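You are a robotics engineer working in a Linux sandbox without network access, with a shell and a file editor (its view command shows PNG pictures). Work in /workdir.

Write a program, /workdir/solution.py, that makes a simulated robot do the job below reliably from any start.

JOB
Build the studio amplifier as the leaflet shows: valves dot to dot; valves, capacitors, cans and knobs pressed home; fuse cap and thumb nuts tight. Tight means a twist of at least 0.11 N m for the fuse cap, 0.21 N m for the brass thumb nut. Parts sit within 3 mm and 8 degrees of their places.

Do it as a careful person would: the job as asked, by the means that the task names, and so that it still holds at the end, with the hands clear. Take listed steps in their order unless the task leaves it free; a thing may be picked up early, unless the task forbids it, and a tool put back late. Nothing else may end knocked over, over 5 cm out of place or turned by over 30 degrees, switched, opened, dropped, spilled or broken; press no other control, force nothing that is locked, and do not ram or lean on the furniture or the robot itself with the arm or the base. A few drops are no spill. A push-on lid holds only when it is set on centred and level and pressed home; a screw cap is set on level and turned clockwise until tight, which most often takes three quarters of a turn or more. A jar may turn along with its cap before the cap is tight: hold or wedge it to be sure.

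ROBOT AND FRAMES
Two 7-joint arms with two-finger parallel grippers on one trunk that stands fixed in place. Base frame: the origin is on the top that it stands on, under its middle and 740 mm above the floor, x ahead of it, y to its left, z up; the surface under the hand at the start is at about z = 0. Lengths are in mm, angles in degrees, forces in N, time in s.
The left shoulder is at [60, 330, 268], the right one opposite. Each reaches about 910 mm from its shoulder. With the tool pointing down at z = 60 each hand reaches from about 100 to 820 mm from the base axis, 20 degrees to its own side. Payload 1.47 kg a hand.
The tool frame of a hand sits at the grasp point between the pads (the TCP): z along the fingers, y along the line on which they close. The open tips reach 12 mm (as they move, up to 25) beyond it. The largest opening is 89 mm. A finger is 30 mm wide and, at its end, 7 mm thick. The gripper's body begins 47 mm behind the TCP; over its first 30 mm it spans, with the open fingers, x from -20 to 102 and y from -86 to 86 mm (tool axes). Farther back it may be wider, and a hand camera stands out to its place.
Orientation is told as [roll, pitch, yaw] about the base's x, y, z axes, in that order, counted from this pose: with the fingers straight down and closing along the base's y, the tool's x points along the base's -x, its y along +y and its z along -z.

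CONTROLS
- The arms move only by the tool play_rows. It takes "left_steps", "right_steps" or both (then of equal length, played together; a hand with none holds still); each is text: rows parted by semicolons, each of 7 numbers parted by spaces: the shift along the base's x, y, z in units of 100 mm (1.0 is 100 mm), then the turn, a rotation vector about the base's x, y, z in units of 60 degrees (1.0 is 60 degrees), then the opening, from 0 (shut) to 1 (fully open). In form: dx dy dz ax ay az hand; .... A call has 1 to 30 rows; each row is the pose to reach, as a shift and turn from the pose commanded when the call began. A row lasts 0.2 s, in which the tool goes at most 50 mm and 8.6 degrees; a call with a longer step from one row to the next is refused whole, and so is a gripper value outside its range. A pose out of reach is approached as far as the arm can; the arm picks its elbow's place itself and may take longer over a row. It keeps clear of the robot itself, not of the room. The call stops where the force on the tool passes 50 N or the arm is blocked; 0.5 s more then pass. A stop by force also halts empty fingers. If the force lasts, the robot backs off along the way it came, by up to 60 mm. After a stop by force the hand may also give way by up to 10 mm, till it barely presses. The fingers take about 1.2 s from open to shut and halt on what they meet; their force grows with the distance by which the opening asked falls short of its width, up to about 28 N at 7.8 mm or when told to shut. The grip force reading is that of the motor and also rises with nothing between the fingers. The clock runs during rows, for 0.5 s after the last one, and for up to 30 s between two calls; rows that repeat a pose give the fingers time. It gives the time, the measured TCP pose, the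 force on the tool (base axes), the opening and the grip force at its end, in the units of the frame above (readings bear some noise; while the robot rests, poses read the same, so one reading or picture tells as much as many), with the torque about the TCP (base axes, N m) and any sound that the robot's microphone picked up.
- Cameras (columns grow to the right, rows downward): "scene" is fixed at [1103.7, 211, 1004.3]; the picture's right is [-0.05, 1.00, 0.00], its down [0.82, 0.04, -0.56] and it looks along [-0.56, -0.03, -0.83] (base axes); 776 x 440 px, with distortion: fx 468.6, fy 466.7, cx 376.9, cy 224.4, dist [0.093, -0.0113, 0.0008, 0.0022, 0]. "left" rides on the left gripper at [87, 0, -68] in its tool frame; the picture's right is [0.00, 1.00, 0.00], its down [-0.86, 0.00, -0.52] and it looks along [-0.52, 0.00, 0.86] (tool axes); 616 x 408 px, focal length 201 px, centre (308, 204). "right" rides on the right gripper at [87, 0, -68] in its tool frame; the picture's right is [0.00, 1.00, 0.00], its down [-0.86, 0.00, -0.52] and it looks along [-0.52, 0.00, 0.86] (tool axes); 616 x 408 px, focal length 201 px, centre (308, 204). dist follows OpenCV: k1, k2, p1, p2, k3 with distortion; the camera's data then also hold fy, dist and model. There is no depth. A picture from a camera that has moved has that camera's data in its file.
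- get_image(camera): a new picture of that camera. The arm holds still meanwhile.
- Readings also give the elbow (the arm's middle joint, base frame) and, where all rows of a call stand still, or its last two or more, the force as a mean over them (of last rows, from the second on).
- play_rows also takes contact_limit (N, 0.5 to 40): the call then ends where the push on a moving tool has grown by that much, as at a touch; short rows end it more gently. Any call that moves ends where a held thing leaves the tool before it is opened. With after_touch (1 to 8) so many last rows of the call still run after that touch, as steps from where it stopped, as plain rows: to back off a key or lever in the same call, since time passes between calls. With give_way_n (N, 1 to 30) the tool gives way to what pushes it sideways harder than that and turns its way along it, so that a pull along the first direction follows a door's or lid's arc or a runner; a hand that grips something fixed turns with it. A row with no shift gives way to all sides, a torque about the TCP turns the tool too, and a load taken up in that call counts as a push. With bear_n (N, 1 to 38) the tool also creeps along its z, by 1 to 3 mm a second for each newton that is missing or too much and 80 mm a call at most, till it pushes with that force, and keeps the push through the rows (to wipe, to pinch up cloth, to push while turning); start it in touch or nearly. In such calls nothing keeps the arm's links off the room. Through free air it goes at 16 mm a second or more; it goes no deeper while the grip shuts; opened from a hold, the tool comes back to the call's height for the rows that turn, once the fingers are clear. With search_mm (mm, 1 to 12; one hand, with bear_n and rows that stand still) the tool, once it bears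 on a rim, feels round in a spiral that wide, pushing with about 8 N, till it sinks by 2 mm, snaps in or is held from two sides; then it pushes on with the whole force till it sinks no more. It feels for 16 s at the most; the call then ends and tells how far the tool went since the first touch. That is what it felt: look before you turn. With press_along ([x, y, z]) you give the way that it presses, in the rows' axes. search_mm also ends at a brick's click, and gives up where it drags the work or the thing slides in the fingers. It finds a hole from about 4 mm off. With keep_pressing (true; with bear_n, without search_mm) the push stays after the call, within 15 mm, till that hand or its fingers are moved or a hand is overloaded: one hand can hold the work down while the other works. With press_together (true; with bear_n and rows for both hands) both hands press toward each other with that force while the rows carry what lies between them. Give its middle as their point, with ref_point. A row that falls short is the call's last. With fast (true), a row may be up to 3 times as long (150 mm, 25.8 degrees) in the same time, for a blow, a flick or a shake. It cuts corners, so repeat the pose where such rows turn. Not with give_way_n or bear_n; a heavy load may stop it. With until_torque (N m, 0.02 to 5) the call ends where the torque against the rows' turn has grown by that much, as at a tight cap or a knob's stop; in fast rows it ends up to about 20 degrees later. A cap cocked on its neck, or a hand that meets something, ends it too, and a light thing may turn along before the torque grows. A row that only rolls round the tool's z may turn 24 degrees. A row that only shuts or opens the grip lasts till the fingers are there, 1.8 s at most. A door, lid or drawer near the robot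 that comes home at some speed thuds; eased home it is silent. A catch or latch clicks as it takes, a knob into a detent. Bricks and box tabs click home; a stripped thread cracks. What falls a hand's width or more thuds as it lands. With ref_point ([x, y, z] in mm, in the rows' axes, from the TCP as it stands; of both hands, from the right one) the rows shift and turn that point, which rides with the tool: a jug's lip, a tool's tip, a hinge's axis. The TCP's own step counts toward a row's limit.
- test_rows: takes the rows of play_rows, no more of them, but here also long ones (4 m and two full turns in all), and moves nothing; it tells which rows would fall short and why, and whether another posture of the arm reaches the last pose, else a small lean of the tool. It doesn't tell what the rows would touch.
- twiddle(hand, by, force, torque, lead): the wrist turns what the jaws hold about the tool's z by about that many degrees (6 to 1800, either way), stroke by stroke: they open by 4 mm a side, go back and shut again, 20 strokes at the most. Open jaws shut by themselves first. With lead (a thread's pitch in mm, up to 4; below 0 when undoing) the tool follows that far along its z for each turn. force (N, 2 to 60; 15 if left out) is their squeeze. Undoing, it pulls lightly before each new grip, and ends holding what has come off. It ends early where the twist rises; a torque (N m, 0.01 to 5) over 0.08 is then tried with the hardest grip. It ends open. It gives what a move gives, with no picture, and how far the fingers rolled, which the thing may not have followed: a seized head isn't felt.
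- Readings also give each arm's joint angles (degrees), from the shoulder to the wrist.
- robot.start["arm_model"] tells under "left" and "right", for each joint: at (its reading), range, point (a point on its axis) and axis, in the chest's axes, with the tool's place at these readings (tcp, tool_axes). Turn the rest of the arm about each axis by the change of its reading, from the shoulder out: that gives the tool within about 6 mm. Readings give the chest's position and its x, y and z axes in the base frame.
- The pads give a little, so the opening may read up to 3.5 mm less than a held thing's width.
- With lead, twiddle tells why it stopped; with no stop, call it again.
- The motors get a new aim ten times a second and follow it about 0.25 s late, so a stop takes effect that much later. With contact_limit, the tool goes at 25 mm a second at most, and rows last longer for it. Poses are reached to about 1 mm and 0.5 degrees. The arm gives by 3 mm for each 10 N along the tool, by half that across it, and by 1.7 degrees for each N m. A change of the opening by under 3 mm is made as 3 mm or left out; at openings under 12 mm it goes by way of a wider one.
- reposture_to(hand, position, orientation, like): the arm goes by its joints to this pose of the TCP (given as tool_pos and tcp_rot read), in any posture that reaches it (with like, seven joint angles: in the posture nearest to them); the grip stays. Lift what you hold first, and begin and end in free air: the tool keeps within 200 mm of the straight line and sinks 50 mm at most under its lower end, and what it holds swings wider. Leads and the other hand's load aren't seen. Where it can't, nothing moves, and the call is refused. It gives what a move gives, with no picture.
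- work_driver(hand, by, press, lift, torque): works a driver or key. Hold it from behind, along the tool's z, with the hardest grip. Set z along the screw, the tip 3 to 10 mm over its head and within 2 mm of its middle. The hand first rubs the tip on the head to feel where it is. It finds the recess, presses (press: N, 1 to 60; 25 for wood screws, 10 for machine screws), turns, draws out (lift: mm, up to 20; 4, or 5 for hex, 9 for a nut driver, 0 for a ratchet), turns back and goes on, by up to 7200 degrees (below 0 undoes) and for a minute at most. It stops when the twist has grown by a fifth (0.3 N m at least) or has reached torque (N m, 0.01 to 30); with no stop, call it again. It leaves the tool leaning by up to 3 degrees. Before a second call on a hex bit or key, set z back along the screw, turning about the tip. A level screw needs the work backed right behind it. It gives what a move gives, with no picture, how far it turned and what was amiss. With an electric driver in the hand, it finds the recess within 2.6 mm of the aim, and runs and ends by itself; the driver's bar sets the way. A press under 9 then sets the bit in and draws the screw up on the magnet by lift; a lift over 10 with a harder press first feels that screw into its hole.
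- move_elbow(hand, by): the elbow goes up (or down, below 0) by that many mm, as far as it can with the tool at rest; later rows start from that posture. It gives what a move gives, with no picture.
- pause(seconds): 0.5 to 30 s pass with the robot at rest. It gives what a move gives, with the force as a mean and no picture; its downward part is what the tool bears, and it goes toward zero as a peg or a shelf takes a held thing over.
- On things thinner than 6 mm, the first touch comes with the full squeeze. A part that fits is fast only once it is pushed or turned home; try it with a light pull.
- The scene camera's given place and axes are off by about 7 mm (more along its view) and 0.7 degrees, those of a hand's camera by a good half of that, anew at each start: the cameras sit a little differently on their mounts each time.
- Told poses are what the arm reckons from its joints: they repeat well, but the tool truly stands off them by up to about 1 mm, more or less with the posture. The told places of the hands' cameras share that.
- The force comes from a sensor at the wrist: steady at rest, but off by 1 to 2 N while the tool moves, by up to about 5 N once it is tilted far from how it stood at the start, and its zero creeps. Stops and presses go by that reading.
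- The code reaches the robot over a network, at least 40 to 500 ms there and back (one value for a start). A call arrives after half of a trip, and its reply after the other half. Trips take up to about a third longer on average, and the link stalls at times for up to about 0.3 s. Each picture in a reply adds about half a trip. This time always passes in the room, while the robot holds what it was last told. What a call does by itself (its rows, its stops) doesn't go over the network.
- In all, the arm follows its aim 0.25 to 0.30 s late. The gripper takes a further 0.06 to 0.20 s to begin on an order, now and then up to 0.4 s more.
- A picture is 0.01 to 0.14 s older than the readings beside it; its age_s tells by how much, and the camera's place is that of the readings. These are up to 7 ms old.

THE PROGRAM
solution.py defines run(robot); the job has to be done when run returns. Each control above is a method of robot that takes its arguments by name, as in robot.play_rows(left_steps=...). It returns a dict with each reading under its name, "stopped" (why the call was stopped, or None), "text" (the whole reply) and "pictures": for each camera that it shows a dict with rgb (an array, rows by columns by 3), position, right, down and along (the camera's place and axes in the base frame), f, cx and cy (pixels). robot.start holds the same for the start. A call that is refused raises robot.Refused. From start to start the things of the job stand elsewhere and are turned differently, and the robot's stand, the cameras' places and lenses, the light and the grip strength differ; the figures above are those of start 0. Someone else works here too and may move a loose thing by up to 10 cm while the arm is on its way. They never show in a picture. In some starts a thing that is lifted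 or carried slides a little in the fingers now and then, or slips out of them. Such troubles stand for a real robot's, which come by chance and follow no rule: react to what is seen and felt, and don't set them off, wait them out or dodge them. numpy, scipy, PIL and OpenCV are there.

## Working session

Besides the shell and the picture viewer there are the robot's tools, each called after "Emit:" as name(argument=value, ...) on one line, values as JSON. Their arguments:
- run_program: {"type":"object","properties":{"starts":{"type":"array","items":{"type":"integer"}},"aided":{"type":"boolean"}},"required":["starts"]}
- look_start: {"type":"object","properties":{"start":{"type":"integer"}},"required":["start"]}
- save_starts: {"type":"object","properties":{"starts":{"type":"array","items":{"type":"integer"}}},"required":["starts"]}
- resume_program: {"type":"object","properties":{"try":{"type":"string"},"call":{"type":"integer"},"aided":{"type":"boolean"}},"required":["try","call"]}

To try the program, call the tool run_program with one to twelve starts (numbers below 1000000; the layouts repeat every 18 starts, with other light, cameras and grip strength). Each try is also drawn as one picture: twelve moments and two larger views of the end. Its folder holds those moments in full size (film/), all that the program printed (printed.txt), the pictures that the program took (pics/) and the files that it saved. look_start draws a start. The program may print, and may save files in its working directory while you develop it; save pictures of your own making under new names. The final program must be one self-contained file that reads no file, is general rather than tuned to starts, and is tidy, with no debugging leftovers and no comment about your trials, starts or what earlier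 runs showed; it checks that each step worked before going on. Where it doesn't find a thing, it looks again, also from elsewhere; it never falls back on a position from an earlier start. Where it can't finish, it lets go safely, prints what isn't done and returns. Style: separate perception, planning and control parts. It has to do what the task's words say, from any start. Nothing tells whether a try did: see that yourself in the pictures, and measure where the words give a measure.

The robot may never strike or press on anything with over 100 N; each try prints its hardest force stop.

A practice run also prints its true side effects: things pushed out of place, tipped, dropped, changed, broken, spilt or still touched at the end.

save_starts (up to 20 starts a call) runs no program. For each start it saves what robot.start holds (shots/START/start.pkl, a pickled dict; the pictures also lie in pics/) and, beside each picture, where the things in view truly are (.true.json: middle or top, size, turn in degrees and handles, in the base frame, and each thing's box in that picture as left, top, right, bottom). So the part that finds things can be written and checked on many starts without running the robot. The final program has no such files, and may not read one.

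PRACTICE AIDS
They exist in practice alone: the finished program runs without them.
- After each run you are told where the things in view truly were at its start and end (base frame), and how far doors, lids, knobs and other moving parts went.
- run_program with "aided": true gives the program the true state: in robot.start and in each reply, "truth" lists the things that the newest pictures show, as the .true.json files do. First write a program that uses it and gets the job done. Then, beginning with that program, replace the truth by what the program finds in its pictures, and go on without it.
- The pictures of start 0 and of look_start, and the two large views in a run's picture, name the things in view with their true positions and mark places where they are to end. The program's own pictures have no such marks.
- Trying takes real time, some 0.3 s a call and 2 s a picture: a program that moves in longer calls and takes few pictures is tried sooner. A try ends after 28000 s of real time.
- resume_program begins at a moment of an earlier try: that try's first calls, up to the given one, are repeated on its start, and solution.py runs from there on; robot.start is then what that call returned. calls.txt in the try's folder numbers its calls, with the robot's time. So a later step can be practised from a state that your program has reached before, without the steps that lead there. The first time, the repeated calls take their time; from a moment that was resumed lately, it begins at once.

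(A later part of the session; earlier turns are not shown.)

View /workdir/v/a.png

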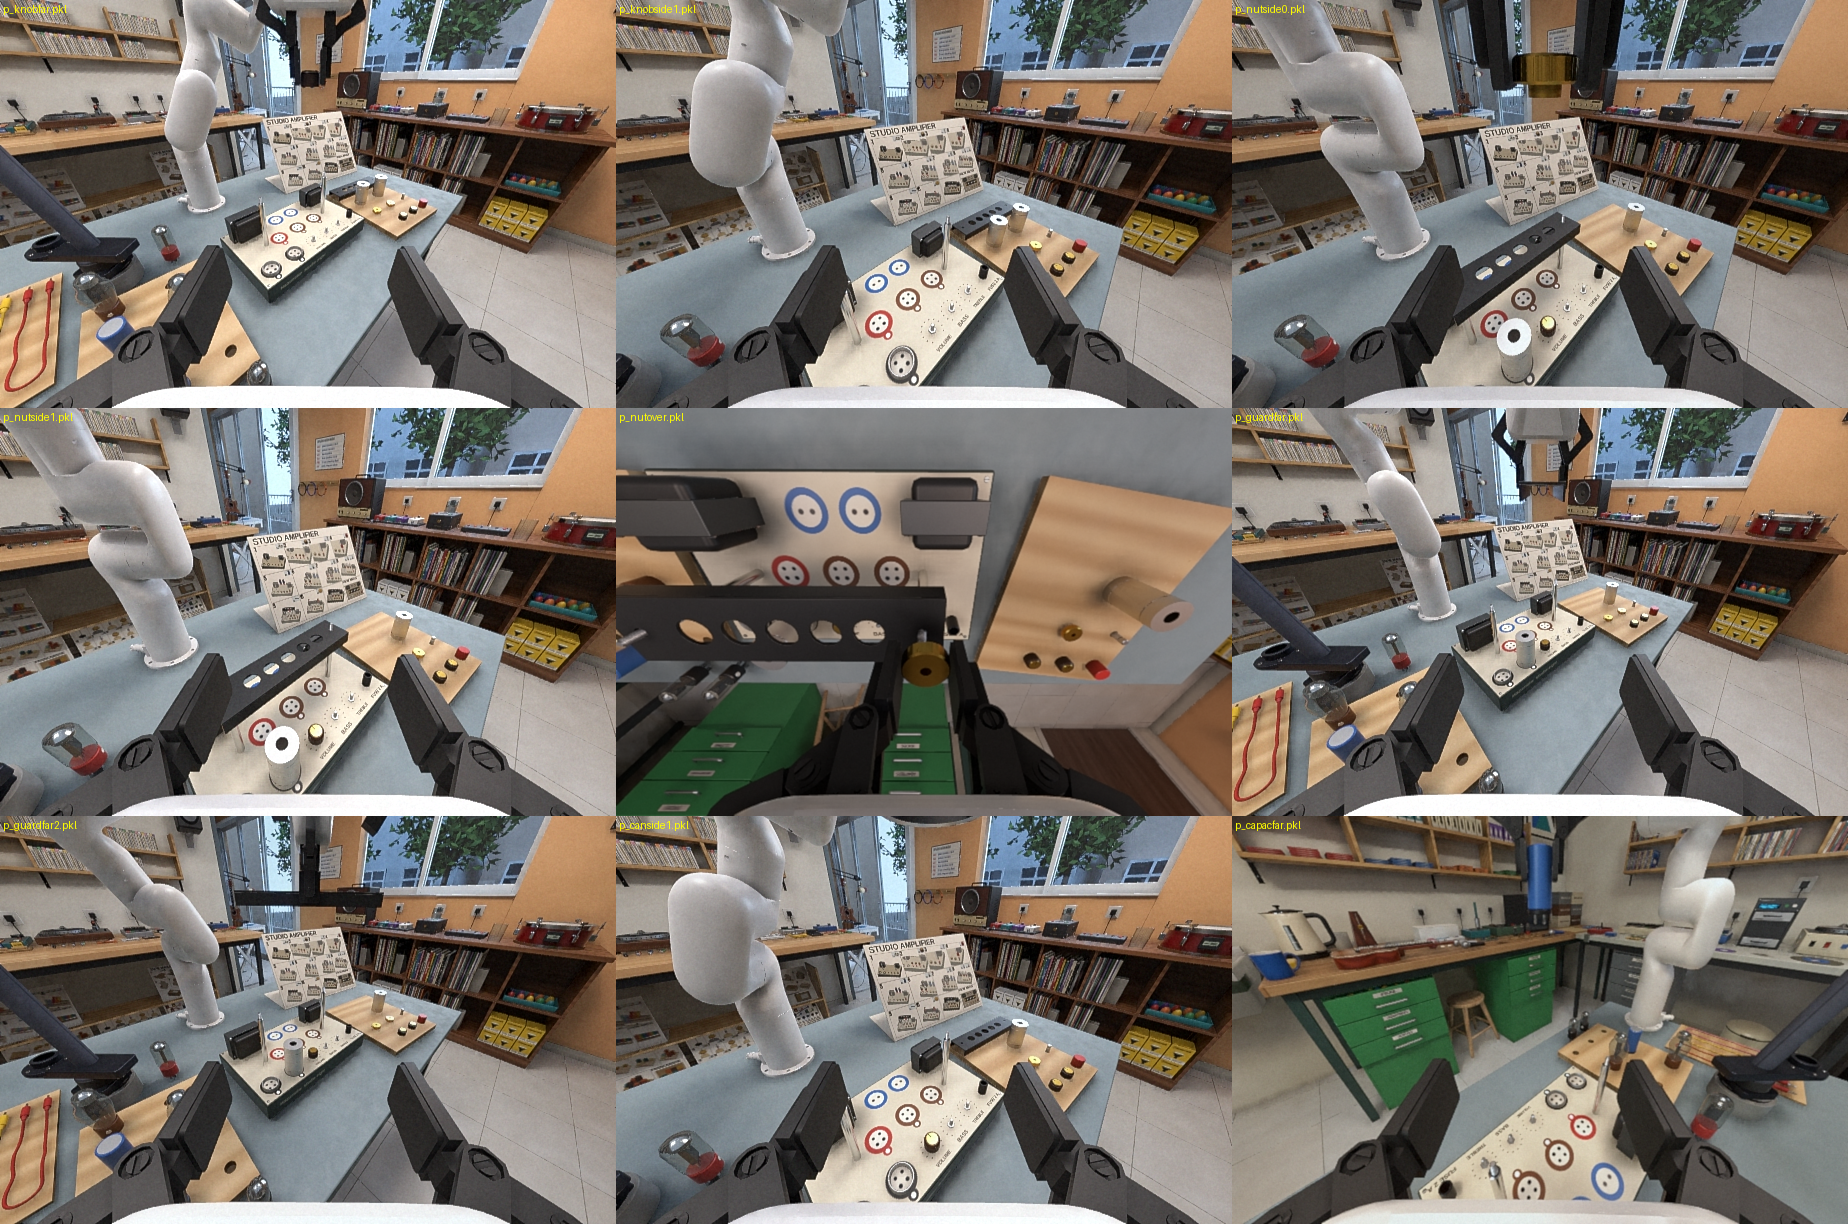

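```bash
cd /workdir && ls && ls runs && cat devlib.py
```

```text
ba.py
cam.py
devlib.py
exp.py
fix004.pkl
geo.py
lg.sh
mont.py
pics
plan18.py
runs
shots
solution.py
start0
tab.py
v
002_start16
003_start0
004_start0
004_start11
004_start2
005_start0
006_start0
006_start2
006_start4
007_start0
007_start11
007_start2
import numpy as np, pickle, time, os
from scipy.spatial.transform import Rotation as Rot
np.set_printoptions(precision=2,suppress=True,linewidth=160)
LOG=open('log.txt','w',buffering=1)
import builtins
def print(*a): builtins.print(*a,file=LOG)
R0=np.diag([-1.,1.,-1.])
def rpy2R(a): return Rot.from_euler('xyz',a,degrees=True).as_matrix()@R0
def R2rpy(R): return Rot.from_matrix(R@R0).as_euler('xyz',degrees=True)
def rz(d): return Rot.from_euler('z',d,degrees=True).as_matrix()
def ry(d): return Rot.from_euler('y',d,degrees=True).as_matrix()
def rx(d): return Rot.from_euler('x',d,degrees=True).as_matrix()
def down(yaw,lean=0.,side=0.):
    "lean>0: fingers point forward (away from the camera side)"
    return rz(yaw)@ry(-lean)@rx(side)@R0
class Dev:
    def __init__(s,robot):
        s.r=robot; s.last=robot.start; s.n=0
        s.cmd={h:s.pose(h) for h in ('left','right')}
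        s.open={h:min(1,s.last[h+'_width']/88.8) for h in ('left','right')}
    def pose(s,h): return np.array(s.last[h+'_tool_pos'],float),rpy2R(s.last[h+'_tcp_rot'])
    def say(s,h,tag=''):
        l=s.last
        print(f"{tag} t={l['time_s']} {h[0]} p={l[h+'_tool_pos']} r={l[h+'_tcp_rot']} F={l[h+'_contact_force']} T={l[h+'_wrist_torque']} w={l[h+'_width']} g={l[h+'_finger_force']}".replace(', ',' ')+(f" q={np.round(l[h+'_joint angles']).astype(int)}" if tag in('goto','repo') else ''))
        extra=[x for x in l['text'].split('\n') if not x.startswith(('left_','right_','time_s','chest')) and 'joints allow' not in x]
        if extra: print('    TEXT',extra)
    def take(s,rep):
        s.last={**s.last,**rep}; return rep
    def rows(s,h,p,R,o,step=45,turn=8,n=None):
        p0,Ra=s.cmd[h]; d=np.array(p,float)-p0; rv=Rot.from_matrix(R@Ra.T).as_rotvec(degrees=True)
        n=n or max(1,int(np.ceil(max(np.linalg.norm(d)/step,np.linalg.norm(rv)/turn))))
        return [list(d*(i+1)/n/100)+list(rv*(i+1)/n/60)+[o] for i in range(n)]
    def play(s,h,rows,**kw):
        txt=';'.join(' '.join(f'{x:.5f}' for x in r) for r in rows)
        rep=s.take(s.r.play_rows(**{h+'_steps':txt},**kw))
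        p0,Ra=s.cmd[h]; r=np.array(rows[-1])
        want=(p0+r[:3]*100,Rot.from_rotvec(r[3:6]*60,degrees=True).as_matrix()@Ra)
        s.open[h]=r[6]
        if rep['stopped'] or any(k in kw for k in ('bear_n','give_way_n')) or np.linalg.norm(want[0]-s.pose(h)[0])>4: s.cmd[h]=s.pose(h)
        else: s.cmd[h]=want
        return rep
    def move(s,h,p=None,R=None,o=None,step=45,turn=8,tag='move',**kw):
        p=s.cmd[h][0] if p is None else np.array(p,float); R=s.cmd[h][1] if R is None else R
        o=s.open[h] if o is None else o
        for _ in range(6):
            rows=s.rows(h,p,R,o,step,turn)
            rep=s.play(h,rows[:30],**kw)
            if len(rows)<=30 or rep['stopped']: break
        s.say(h,tag); return rep
    def rel(s,h,d,**kw): return s.move(h,s.cmd[h][0]+np.array(d,float),**kw)
    def grip(s,h,o,tag='grip'):
        rep=s.play(h,[[0,0,0,0,0,0,o]]); s.say(h,tag); return rep
    def repo(s,h,p,R,like=None):
        kw={} if like is None else {'like':[float(x) for x in like]}
        try: rep=s.take(s.r.reposture_to(hand=h,position=[float(x) for x in p],orientation=[float(x) for x in R2rpy(R)],**kw))
        except s.r.Refused as e:
            print('REFUSED',e); return None
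        s.cmd[h]=s.pose(h); s.say(h,'repo'); return rep
    def pic(s,cam,name=None):
        t=time.time()
        rep=s.take(s.r.get_image(camera=cam)); p=dict(rep['pictures'][cam])
        if cam!='scene':
            p['tool']=s.pose(cam); p['width']=s.last[cam+'_width']; p['q']=s.last[cam+'_joint angles']
        p['truth']=rep.get('truth')
        s.n+=1
        pickle.dump(p,open(f'p_{name or s.n}.pkl','wb'))
        return p
def rodr(a,t):
    K=np.array([[0,-a[2],a[1]],[a[2],0,-a[0]],[-a[1],a[0],0]]); return np.eye(3)+np.sin(t)*K+(1-np.cos(t))*K@K
class Kin:
    def __init__(s,m,chest):
        s.at=np.array(m['at']);s.rng=np.array(m['range']);s.P=np.array(m['point'])+chest
        s.A=np.array(m['axis']);s.A/=np.linalg.norm(s.A,axis=1)[:,None]
        s.tcp=np.array(m['tcp'])+chest;s.R=Rot.from_matrix(np.array(m['tool_axes']).T).as_matrix()
    def fk(s,q):
        R=np.eye(3);t=np.zeros(3);P=[];A=[]
        for i in range(7):
            P.append(R@s.P[i]+t);A.append(R@s.A[i])
            r=rodr(s.A[i],np.radians(q[i]-s.at[i])); t=t+R@(s.P[i]-r@s.P[i]);R=R@r
        return R@s.tcp+t,R@s.R,np.array(P),np.array(A)
    def ik(s,q,p,R,it=30,pref=None):
        q=np.array(q,float)
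        for _ in range(it):
            p0,Ra,P,A=s.fk(q)
            e=np.r_[(p-p0)/300,Rot.from_matrix(R@Ra.T).as_rotvec()]
            if np.linalg.norm(e)<1e-4 and pref is None: break
            J=np.vstack([np.cross(A,p0-P).T/300,A.T])
            Ji=J.T@np.linalg.inv(J@J.T+1e-3*np.eye(6))
            dq=Ji@e
            if pref is not None: dq+=0.3*(np.eye(7)-np.linalg.pinv(J)@J)@np.radians(pref(q))
            dq*=min(1,0.4/max(1e-9,abs(dq).max()))
            q=np.clip(q+np.degrees(dq),s.rng[:,0],s.rng[:,1])
        p0,Ra,_,_=s.fk(q)
        return q,np.linalg.norm(p-p0),np.degrees(Rot.from_matrix(R@Ra.T).magnitude())
def yawof(R):
    "heading of the picture's down/forward for a roughly vertical tool"
    y=R[:,1]; return np.degrees(np.arctan2(y[1],y[0]))-90
def wrap(a): return (a+180)%360-180
def goto(s,h,p,R,o=None,fast=True,tag='goto'):
    "straight line, turning the way that joint 7 allows"
    if not hasattr(s,'kin'): s.kin={k:Kin(s.r.start['arm_model'][k],np.array(s.r.start['chest position'])) for k in ('left','right')}
    K=s.kin[h];p0,Ra=s.cmd[h];p=np.array(p,float);o=s.open[h] if o is None else o
    dy=wrap(yawof(R)-yawof(Ra));best=None
    for turn in (dy,dy-360*np.sign(dy)):
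        rest=Rot.from_matrix(Ra.T@rz(-turn)@R).as_rotvec()
        n=max(1,int(np.ceil(max(np.linalg.norm(p-p0)/(70 if fast else 45),(abs(turn)+np.degrees(np.linalg.norm(rest)))/(16 if fast else 8)))))
        path=[(p0+(p-p0)*k/n,rz(turn*k/n)@Ra@Rot.from_rotvec(rest*k/n).as_matrix()) for k in range(1,n+1)]
        q=np.array(s.last[h+'_joint angles']);bad=0
        for a,b in path:
            q,ep,er=K.ik(q,a,b,10);bad=max(bad,ep+3*er)
        if best is None or bad<best[0]-3: best=(bad,path,q)
        if bad<1:break
    bad,path,q=best
    if bad>6: print('   goto: predicted short',bad,q)
    while path:
        p0,Ra=s.cmd[h];rows=[]
        while path and len(rows)<30:
            a,b=path[0];rv=Rot.from_matrix(b@Ra.T).as_rotvec(degrees=True)
            if np.linalg.norm(rv)>160:break
            rows.append(list((a-p0)/100)+list(rv/60)+[o]);path.pop(0)
        rep=s.play(h,rows,**({'fast':True} if fast else {}))
        if rep['stopped']:break
    s.say(h,tag)
    return rep
Dev.goto=goto
CAMP=np.array([87.3,0,-68.])
def viewpose(target,dist,yaw,elev,off=0.):
    "tool pose whose camera sees target at dist, looking along heading yaw, elev below the horizon; off: degrees the target lies above the picture's middle"
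    d=rz(yaw)@np.array([np.cos(np.radians(elev)),0,-np.sin(np.radians(elev))])
    R=down(yaw,90-elev-31.1+off)
    return np.array(target,float)-dist*d-R@CAMP,R
def truth(s,name):
    return [t for t in s.r.start['truth'] if t['name']==name]

def tipz(w): return 55*np.sqrt(1-((w-18)/110)**2)-30.04
def bear(s,h,f,n=3,tag='bear',**kw):
    rep=s.play(h,[[0,0,0,0,0,0,s.open[h]]]*n,bear_n=f,**kw); s.say(h,tag); return rep
Dev.bear=bear
def tr(s,name,cam='scene'):
    rep=s.r.get_image(camera=cam)
    print('   TRUTH',[(t['centre'],t['yaw'],t['tilt'],t['foot_top_z']) for t in rep['truth'] if name in t['name']])
Dev.tr=tr
def fit(s,h,p,R,drop,f=28,tag='',search=4):
    s.goto(h,p,R); s.move(h,p,R,tag='settle'); s.pic(h,tag+'over')
    s.move(h,np.array(p)-(0,0,drop),contact_limit=3,step=3,tag='touch'); s.tr(tag[:3],h)
    s.bear(h,f,search_mm=search); s.pic(h,tag+'in'); s.tr(tag[:3],h)
def pick(s,h,p,R,o,tag,high=230,lift=60):
    p=np.array(p,float)
    s.goto(h,np.r_[p[:2],high],R,o=o); s.goto(h,p+(0,0,50),R); s.pic(h,tag+'pre')
    s.move(h,p,R); s.grip(h,0); s.pic(h,tag+'grip'); s.rel(h,(0,0,lift),step=20); s.pic(h,tag+'held'); s.tr(tag[:3],h)
    s.goto(h,np.r_[p[:2],max(high,p[2]+lift)],R)
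def leave(s,h,o,up,tag):
    s.rel(h,(0,0,3),contact_limit=5,step=1,tag='pull')
    s.grip(h,o); s.rel(h,(0,0,up)); s.pic(h,tag+'done'); s.tr(tag[:3],h)
Dev.fit=fit;Dev.pick=pick;Dev.leave=leave
def station(s,h):
    sg=1 if h=='left' else -1
    z=np.array([0,-sg,0.]);x=np.array([0,0,1.]);R=np.array([x,np.cross(z,x),z]).T
    s.repo(h,(430,sg*230,300),R); s.st=R
def show(s,h,tag,zs,R=None,far=False):
    "h holds; other camera at z=387"
    o='left' if h=='right' else 'right'; sg=1 if o=='left' else -1
    R=s.cmd[h][1] if R is None else R
    s.goto(h,np.r_[s.cmd[h][0][:2],330],s.cmd[h][1]); s.goto(h,(430,-sg*20,387+zs[0]),R)
    if far: s.pic(o,tag+'far')
    s.move(o,(430,sg*20,300),s.st)
    for k,z in enumerate(zs):
        s.move(h,(430,-sg*20,387+z),R); p=s.pic(o,f'{tag}side{k}'); p['other']=s.pose(h); pickle.dump(p,open(f'p_{tag}side{k}.pkl','wb'))
    s.move(o,(430,sg*230,300),s.st)
Dev.station=station;Dev.show=show
def sync(s,h): s.cmd[h]=s.pose(h)
def fit2(s,h,p,R,drop,tag,f=26):
    s.goto(h,p,R); s.move(h,p,R,tag='settle'); s.pic(h,tag+'over')
    s.move(h,np.array(p)-(0,0,drop),contact_limit=3,step=3,tag='touch'); s.tr(tag[:3],h)
    for k in range(3):
        r=s.bear(h,f,8,give_way_n=1.5); 
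        if 'snap' in r['text']:break
    s.tr(tag[:3],h)
    s.bear(h,1,4,give_way_n=1.5,tag='ease')
Dev.fit2=fit2
def screw(s,h,y0,sweep,n,lead,o,tq,tag,**kw):
    for k in range(n):
        m=int(np.ceil(sweep/20)); rows=[[0,0,-lead*sweep/360*(i+1)/m/100,0,0,-sweep*(i+1)/m/60,0] for i in range(m)]
        r=s.play(h,rows,until_torque=tq,**kw); s.say(h,'turn')
        if r['stopped']: break
        s.grip(h,o,tag='goto'); s.goto(h,s.pose(h)[0],down(y0)); s.grip(h,0)
    s.tr(tag,h);s.tr('amp',h)
Dev.screw=screw
```

```bash
cd /workdir && cat cam.py ba.py geo.py tab.py mont.py lg.sh
```

```text
import numpy as np, cv2, pickle, glob
from scipy.spatial.transform import Rotation as Rot
from scipy.optimize import least_squares
from PIL import Image
np.set_printoptions(precision=2,suppress=True,linewidth=160)
def rz(d): return Rot.from_euler('z',d,degrees=True).as_matrix()
class Cam:
    def __init__(s,p,fix=np.zeros(6)):
        if isinstance(p,str): p=pickle.load(open(p,'rb'))
        s.p=p;s.rgb=p['rgb'];s.o0=np.array(p['position'],float)
        s.R0=Rot.from_matrix(np.array([p['right'],p['down'],p['along']]).T).as_matrix();s.f=p['f'];s.c=np.array([p['cx'],p['cy']]);s.set(fix)
    def set(s,fix):
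        s.o=s.o0+s.R0@fix[:3];s.R=s.R0@Rot.from_rotvec(fix[3:6],degrees=True).as_matrix();return s
    def proj(s,X):
        x=(np.asarray(X,float)-s.o)@s.R; return x[...,:2]/x[...,2:]*s.f+s.c-0.5
    def ray(s,uv):
        n=(np.asarray(uv,float)+0.5-s.c)/s.f; return np.concatenate([n,np.ones_like(n[...,:1])],-1)@s.R.T
    def onz(s,uv,z):
        r=s.ray(uv);return s.o+r*((z-s.o[2])/r[...,2:])
    def sample(s,X,interp=cv2.INTER_CUBIC):
        uv=s.proj(X).astype(np.float32); return cv2.remap(s.rgb,uv[...,0],uv[...,1],interp)
    def plan(s,o,yaw,z,ur,vr,res):
        u,v=np.meshgrid(np.arange(ur[0],ur[1]+1e-6,res),np.arange(vr[1],vr[0]-1e-6,-res))
        X=np.stack([u,v,np.zeros_like(u)],-1)@rz(yaw).T+np.array([o[0],o[1],z]); return s.sample(X)
def grid(im,ur,vr,res,step=20):
    im=im.copy()
    for u in range(int(np.ceil(ur[0]/step))*step,int(ur[1])+1,step):
        x=int(round((u-ur[0])/res));im[::4,min(x,im.shape[1]-1)]=(0,255,0);cv2.putText(im,str(u),(x+2,10),0,0.35,(255,0,255))
    for v in range(int(np.ceil(vr[0]/step))*step,int(vr[1])+1,step):
        y=int(round((vr[1]-v)/res));im[min(y,im.shape[0]-1),::4]=(0,255,0);cv2.putText(im,str(v),(0,y-2),0,0.35,(255,0,255))
    return im
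def side(c,X0,w,zr,res):
    "picture laid on the upright plane through X0 that faces the camera"
    d=np.array(X0[:2])-c.o[:2];d/=np.linalg.norm(d);e=np.array([d[1],-d[0],0])
    a,z=np.meshgrid(np.arange(-w,w+1e-6,res),np.arange(zr[1],zr[0]-1e-6,-res))
    X=np.array([X0[0],X0[1],0])+a[...,None]*e+z[...,None]*np.array([0,0,1.]); return c.sample(X)
def hcat(ims):
    H=max(i.shape[0] for i in ims); return np.hstack([np.pad(i,((0,H-i.shape[0]),(0,3),(0,0))) for i in ims])
def vcat(ims):
    W=max(i.shape[1] for i in ims); return np.vstack([np.pad(i,((0,3),(0,W-i.shape[1]),(0,0))) for i in ims])
def save(im,f='v/a.png'): Image.fromarray(im).save(f)
from cam import *
RINGS={'r':(-62,0),'o1':(0,0),'o2':(62,0),'c1':(-23,68),'c2':(34,68),'d1':(-136,-68),'d2':(-70,-68)}
res=0.5
def tmpl(name):
    r=np.arange(-34,34.01,res/4)[:-1]; n=int(68/res)+1
    g=(np.arange(n*4)-(n*4-1)/2)*res/4
    u,v=np.meshgrid(g,-g); d=np.hypot(u,v); im=np.full(u.shape,0.8)
    im[d<22]=0.3; im[d<16.3]=0.9
    if name[0]=='c':
        for a in(-6,6): im[np.hypot(u-a,v)<2.3]=0.2
    else:
        im[np.hypot(u,v+25.3)<6.8]=0.3; im[np.hypot(u,v+25.3)<3.8]=0.9
        for a in(-6,6):
            for b in (-6,6): im[np.hypot(u-a,v-b)<2.3]=0.2
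    im=cv2.GaussianBlur(cv2.resize(im.astype(np.float32),(n,n),interpolation=cv2.INTER_AREA),(0,0),1.5)
    u,v=np.meshgrid((np.arange(n)-n//2)*res,-(np.arange(n)-n//2)*res)
    m=(np.hypot(u,v)<25)|((np.hypot(u,v+25.3)<9)&(name[0]!='c'))
    if name[0]=='d': m=(np.hypot(u,v+25.3)<9)|(np.hypot(u,v)<11)
    return im,m.astype(np.float32)
TM={k:tmpl(k) for k in RINGS}
def find(c,o,yaw,z,name,uv,S=8):
    t,m=TM[name]
    im=c.plan(o,yaw,z,(uv[0]-34-S,uv[0]+34+S),(uv[1]-34-S,uv[1]+34+S),res).astype(np.float32).min(2)
    s=cv2.matchTemplate(im,t,cv2.TM_CCOEFF_NORMED,mask=m); s[~np.isfinite(s)]=0
    y,x=np.unravel_index(s.argmax(),s.shape)
    if min(x,y)==0 or max(x,y)==s.shape[0]-1: return None
    dx=0.5*(s[y,x-1]-s[y,x+1])/(s[y,x-1]-2*s[y,x]+s[y,x+1]);dy=0.5*(s[y-1,x]-s[y+1,x])/(s[y-1,x]-2*s[y,x]+s[y+1,x])
    p=np.array([uv[0]-S+(x+dx)*res,uv[1]+S-(y+dy)*res,0])
    return s[y,x],c.proj(rz(yaw)@p+np.array([o[0],o[1],z]))
if __name__=='__main__':
    groups=[];names=list(RINGS)
    for st in (0,2,11):
        for h in 'rl':
            groups.append((st,h,[Cam(f) for f in sorted(glob.glob(f'runs/004_start{st}/p_{h}[cf]*.pkl'))]))
    x=np.r_[50,np.array(list(RINGS.values())).ravel(),np.zeros(6*len(groups)),np.zeros(3*len(groups))]
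    def unpack(x): return x[0],x[1:15].reshape(7,2),x[15:15+6*len(groups)].reshape(-1,6),x[15+6*len(groups):].reshape(-1,3)
    for it in range(3):
        z,U,F,D=unpack(x);obs=[]
        for g,(st,h,cs) in enumerate(groups):
            for c in cs:
                c.set(F[g])
                for k,n in enumerate(names):
                    r=find(c,(400+D[g,0],138+D[g,1]),45+D[g,2],z,n,U[k])
                    if r and r[0]>0.82: obs.append((g,c,k,r[1],r[0]))
        def f(x):
            z,U,F,D=unpack(x);out=[]
            for g,(st,h,cs) in enumerate(groups):
                for c in cs:c.set(F[g])
            for g,c,k,uv,s in obs:
                X=rz(45+D[g,2])@np.r_[U[k],0]+np.array([400+D[g,0],138+D[g,1],z]); out+=list((c.proj(X)-uv)/0.3)
            return np.r_[out,(F/np.array([3,3,3,.4,.4,.4])).ravel(),(D/np.array([1,1,.2])).ravel(),U[1]/.01,(U[0,1]-U[2,1])/.01]
        r=least_squares(f,x,loss='soft_l1');x=r.x
        e=r.fun[:2*len(obs)]*.3;print(len(obs),'rms px',e.std(),np.median(abs(e)))
    z,U,F,D=unpack(x);print(z,dict(zip(names,U.round(2).tolist())));print(F);print(D)
    pickle.dump({(st,h):(F[g],D[g]) for g,(st,h,_) in enumerate(groups)},open('fix004.pkl','wb'))
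    for g,(st,h,cs) in enumerate(groups[:4]):
        for c in cs:
            c.set(F[g]);d=[c.onz(uv,z)-(rz(45+D[g,2])@np.r_[U[k],0]+np.array([400+D[g,0],138+D[g,1],z])) for gg,cc,k,uv,s in obs if cc is c]
            if d: print(st,h,len(d),np.mean(d,0)[:2],np.std(d,0)[:2])
import numpy as np, cv2, pickle, json
from scipy.spatial.transform import Rotation as Rot
def ray(p,uv):
    K=np.array([[p['f'],0,p['cx']],[0,p.get('fy',p['f']),p['cy']],[0,0,1.]])
    d=np.array(p.get('dist',np.zeros(5)),float)
    n=cv2.undistortPoints(np.array(uv,float).reshape(-1,1,2),K,d).reshape(-1,2)
    return n[:,:1]*np.array(p['right'])+n[:,1:]*np.array(p['down'])+np.array(p['along'])
def onz(p,uv,z):
    r=ray(p,uv);o=np.array(p['position']);return o+r*((z-o[2])/r[:,2])[:,None]
import json,pickle
for s in range(18):
    T={}
    for c in ['scene','left','right']:
        for t in json.load(open(f'shots/{s}/pics/000_{c}.true.json'))['things']:
            T[(t['name'],tuple(t['centre']))]=t
    st=pickle.load(open(f'shots/{s}/start.pkl','rb'))
    print('==',s, st['left_tool_pos'],st['left_tcp_rot'],st['right_tool_pos'],st['right_tcp_rot'], st['pictures']['scene']['position'], st['pictures']['left']['f'],st['pictures']['right']['f'], st['chest position'])
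    out=[]
    for k in sorted(T):
        t=T[k]
        ex={kk:v for kk,v in t.items() if kk not in('name','centre','size','yaw','tilt','foot_top_z','box')}
        out.append(f"{t['name'][:9]}{[int(x) for x in t['centre']]}y{int(t['yaw'])}"+(f" T{t['tilt']} {t['size']}" if t['tilt'] else '')+(str(ex) if ex else ''))
    print('; '.join(out))
import sys,pickle,numpy as np
from PIL import Image, ImageDraw
def load(f):
    if f.endswith('.pkl'): return Image.fromarray(pickle.load(open(f,'rb'))['rgb'])
    return Image.open(f).convert('RGB')
def mont(files,out,cols=2,scale=1.25):
    ims=[load(f) for f in files]
    w=int(max(i.width for i in ims)*scale);h=int(max(i.height for i in ims)*scale)
    M=Image.new('RGB',(w*cols,h*((len(ims)+cols-1)//cols)))
    for k,i in enumerate(ims):
        j=i.resize((int(i.width*scale),int(i.height*scale)),Image.LANCZOS); ImageDraw.Draw(j).text((3,3),files[k].split('/')[-1],fill=(255,255,0))
        M.paste(j,((k%cols)*w,(k//cols)*h))
    M.save(out)
if __name__=='__main__': mont(sys.argv[4:],sys.argv[1],int(sys.argv[2]),float(sys.argv[3]))
#!/bin/bash
grep -v '^goto\|^settle\|^move\|^repo' $1/log.txt | sed -e "s/; the commanded pose.*//; s/the force on the tool changed by as much as was asked/CONTACT/; s/ (left hand)//; s/ (right hand)//; s/\.0\([], )]\)/\1/g; s/    TEXT/ T/; s/(\[2[57][19], -1[89][37], 50\], 4[25], 0, \[7, 92\]), //; s/(\[1[58][50], -14[65], 50\], 4[25], 0, \[7, 92\]), //; s/, /,/g; s/ g=.*//" | grep -v CONTACT
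```

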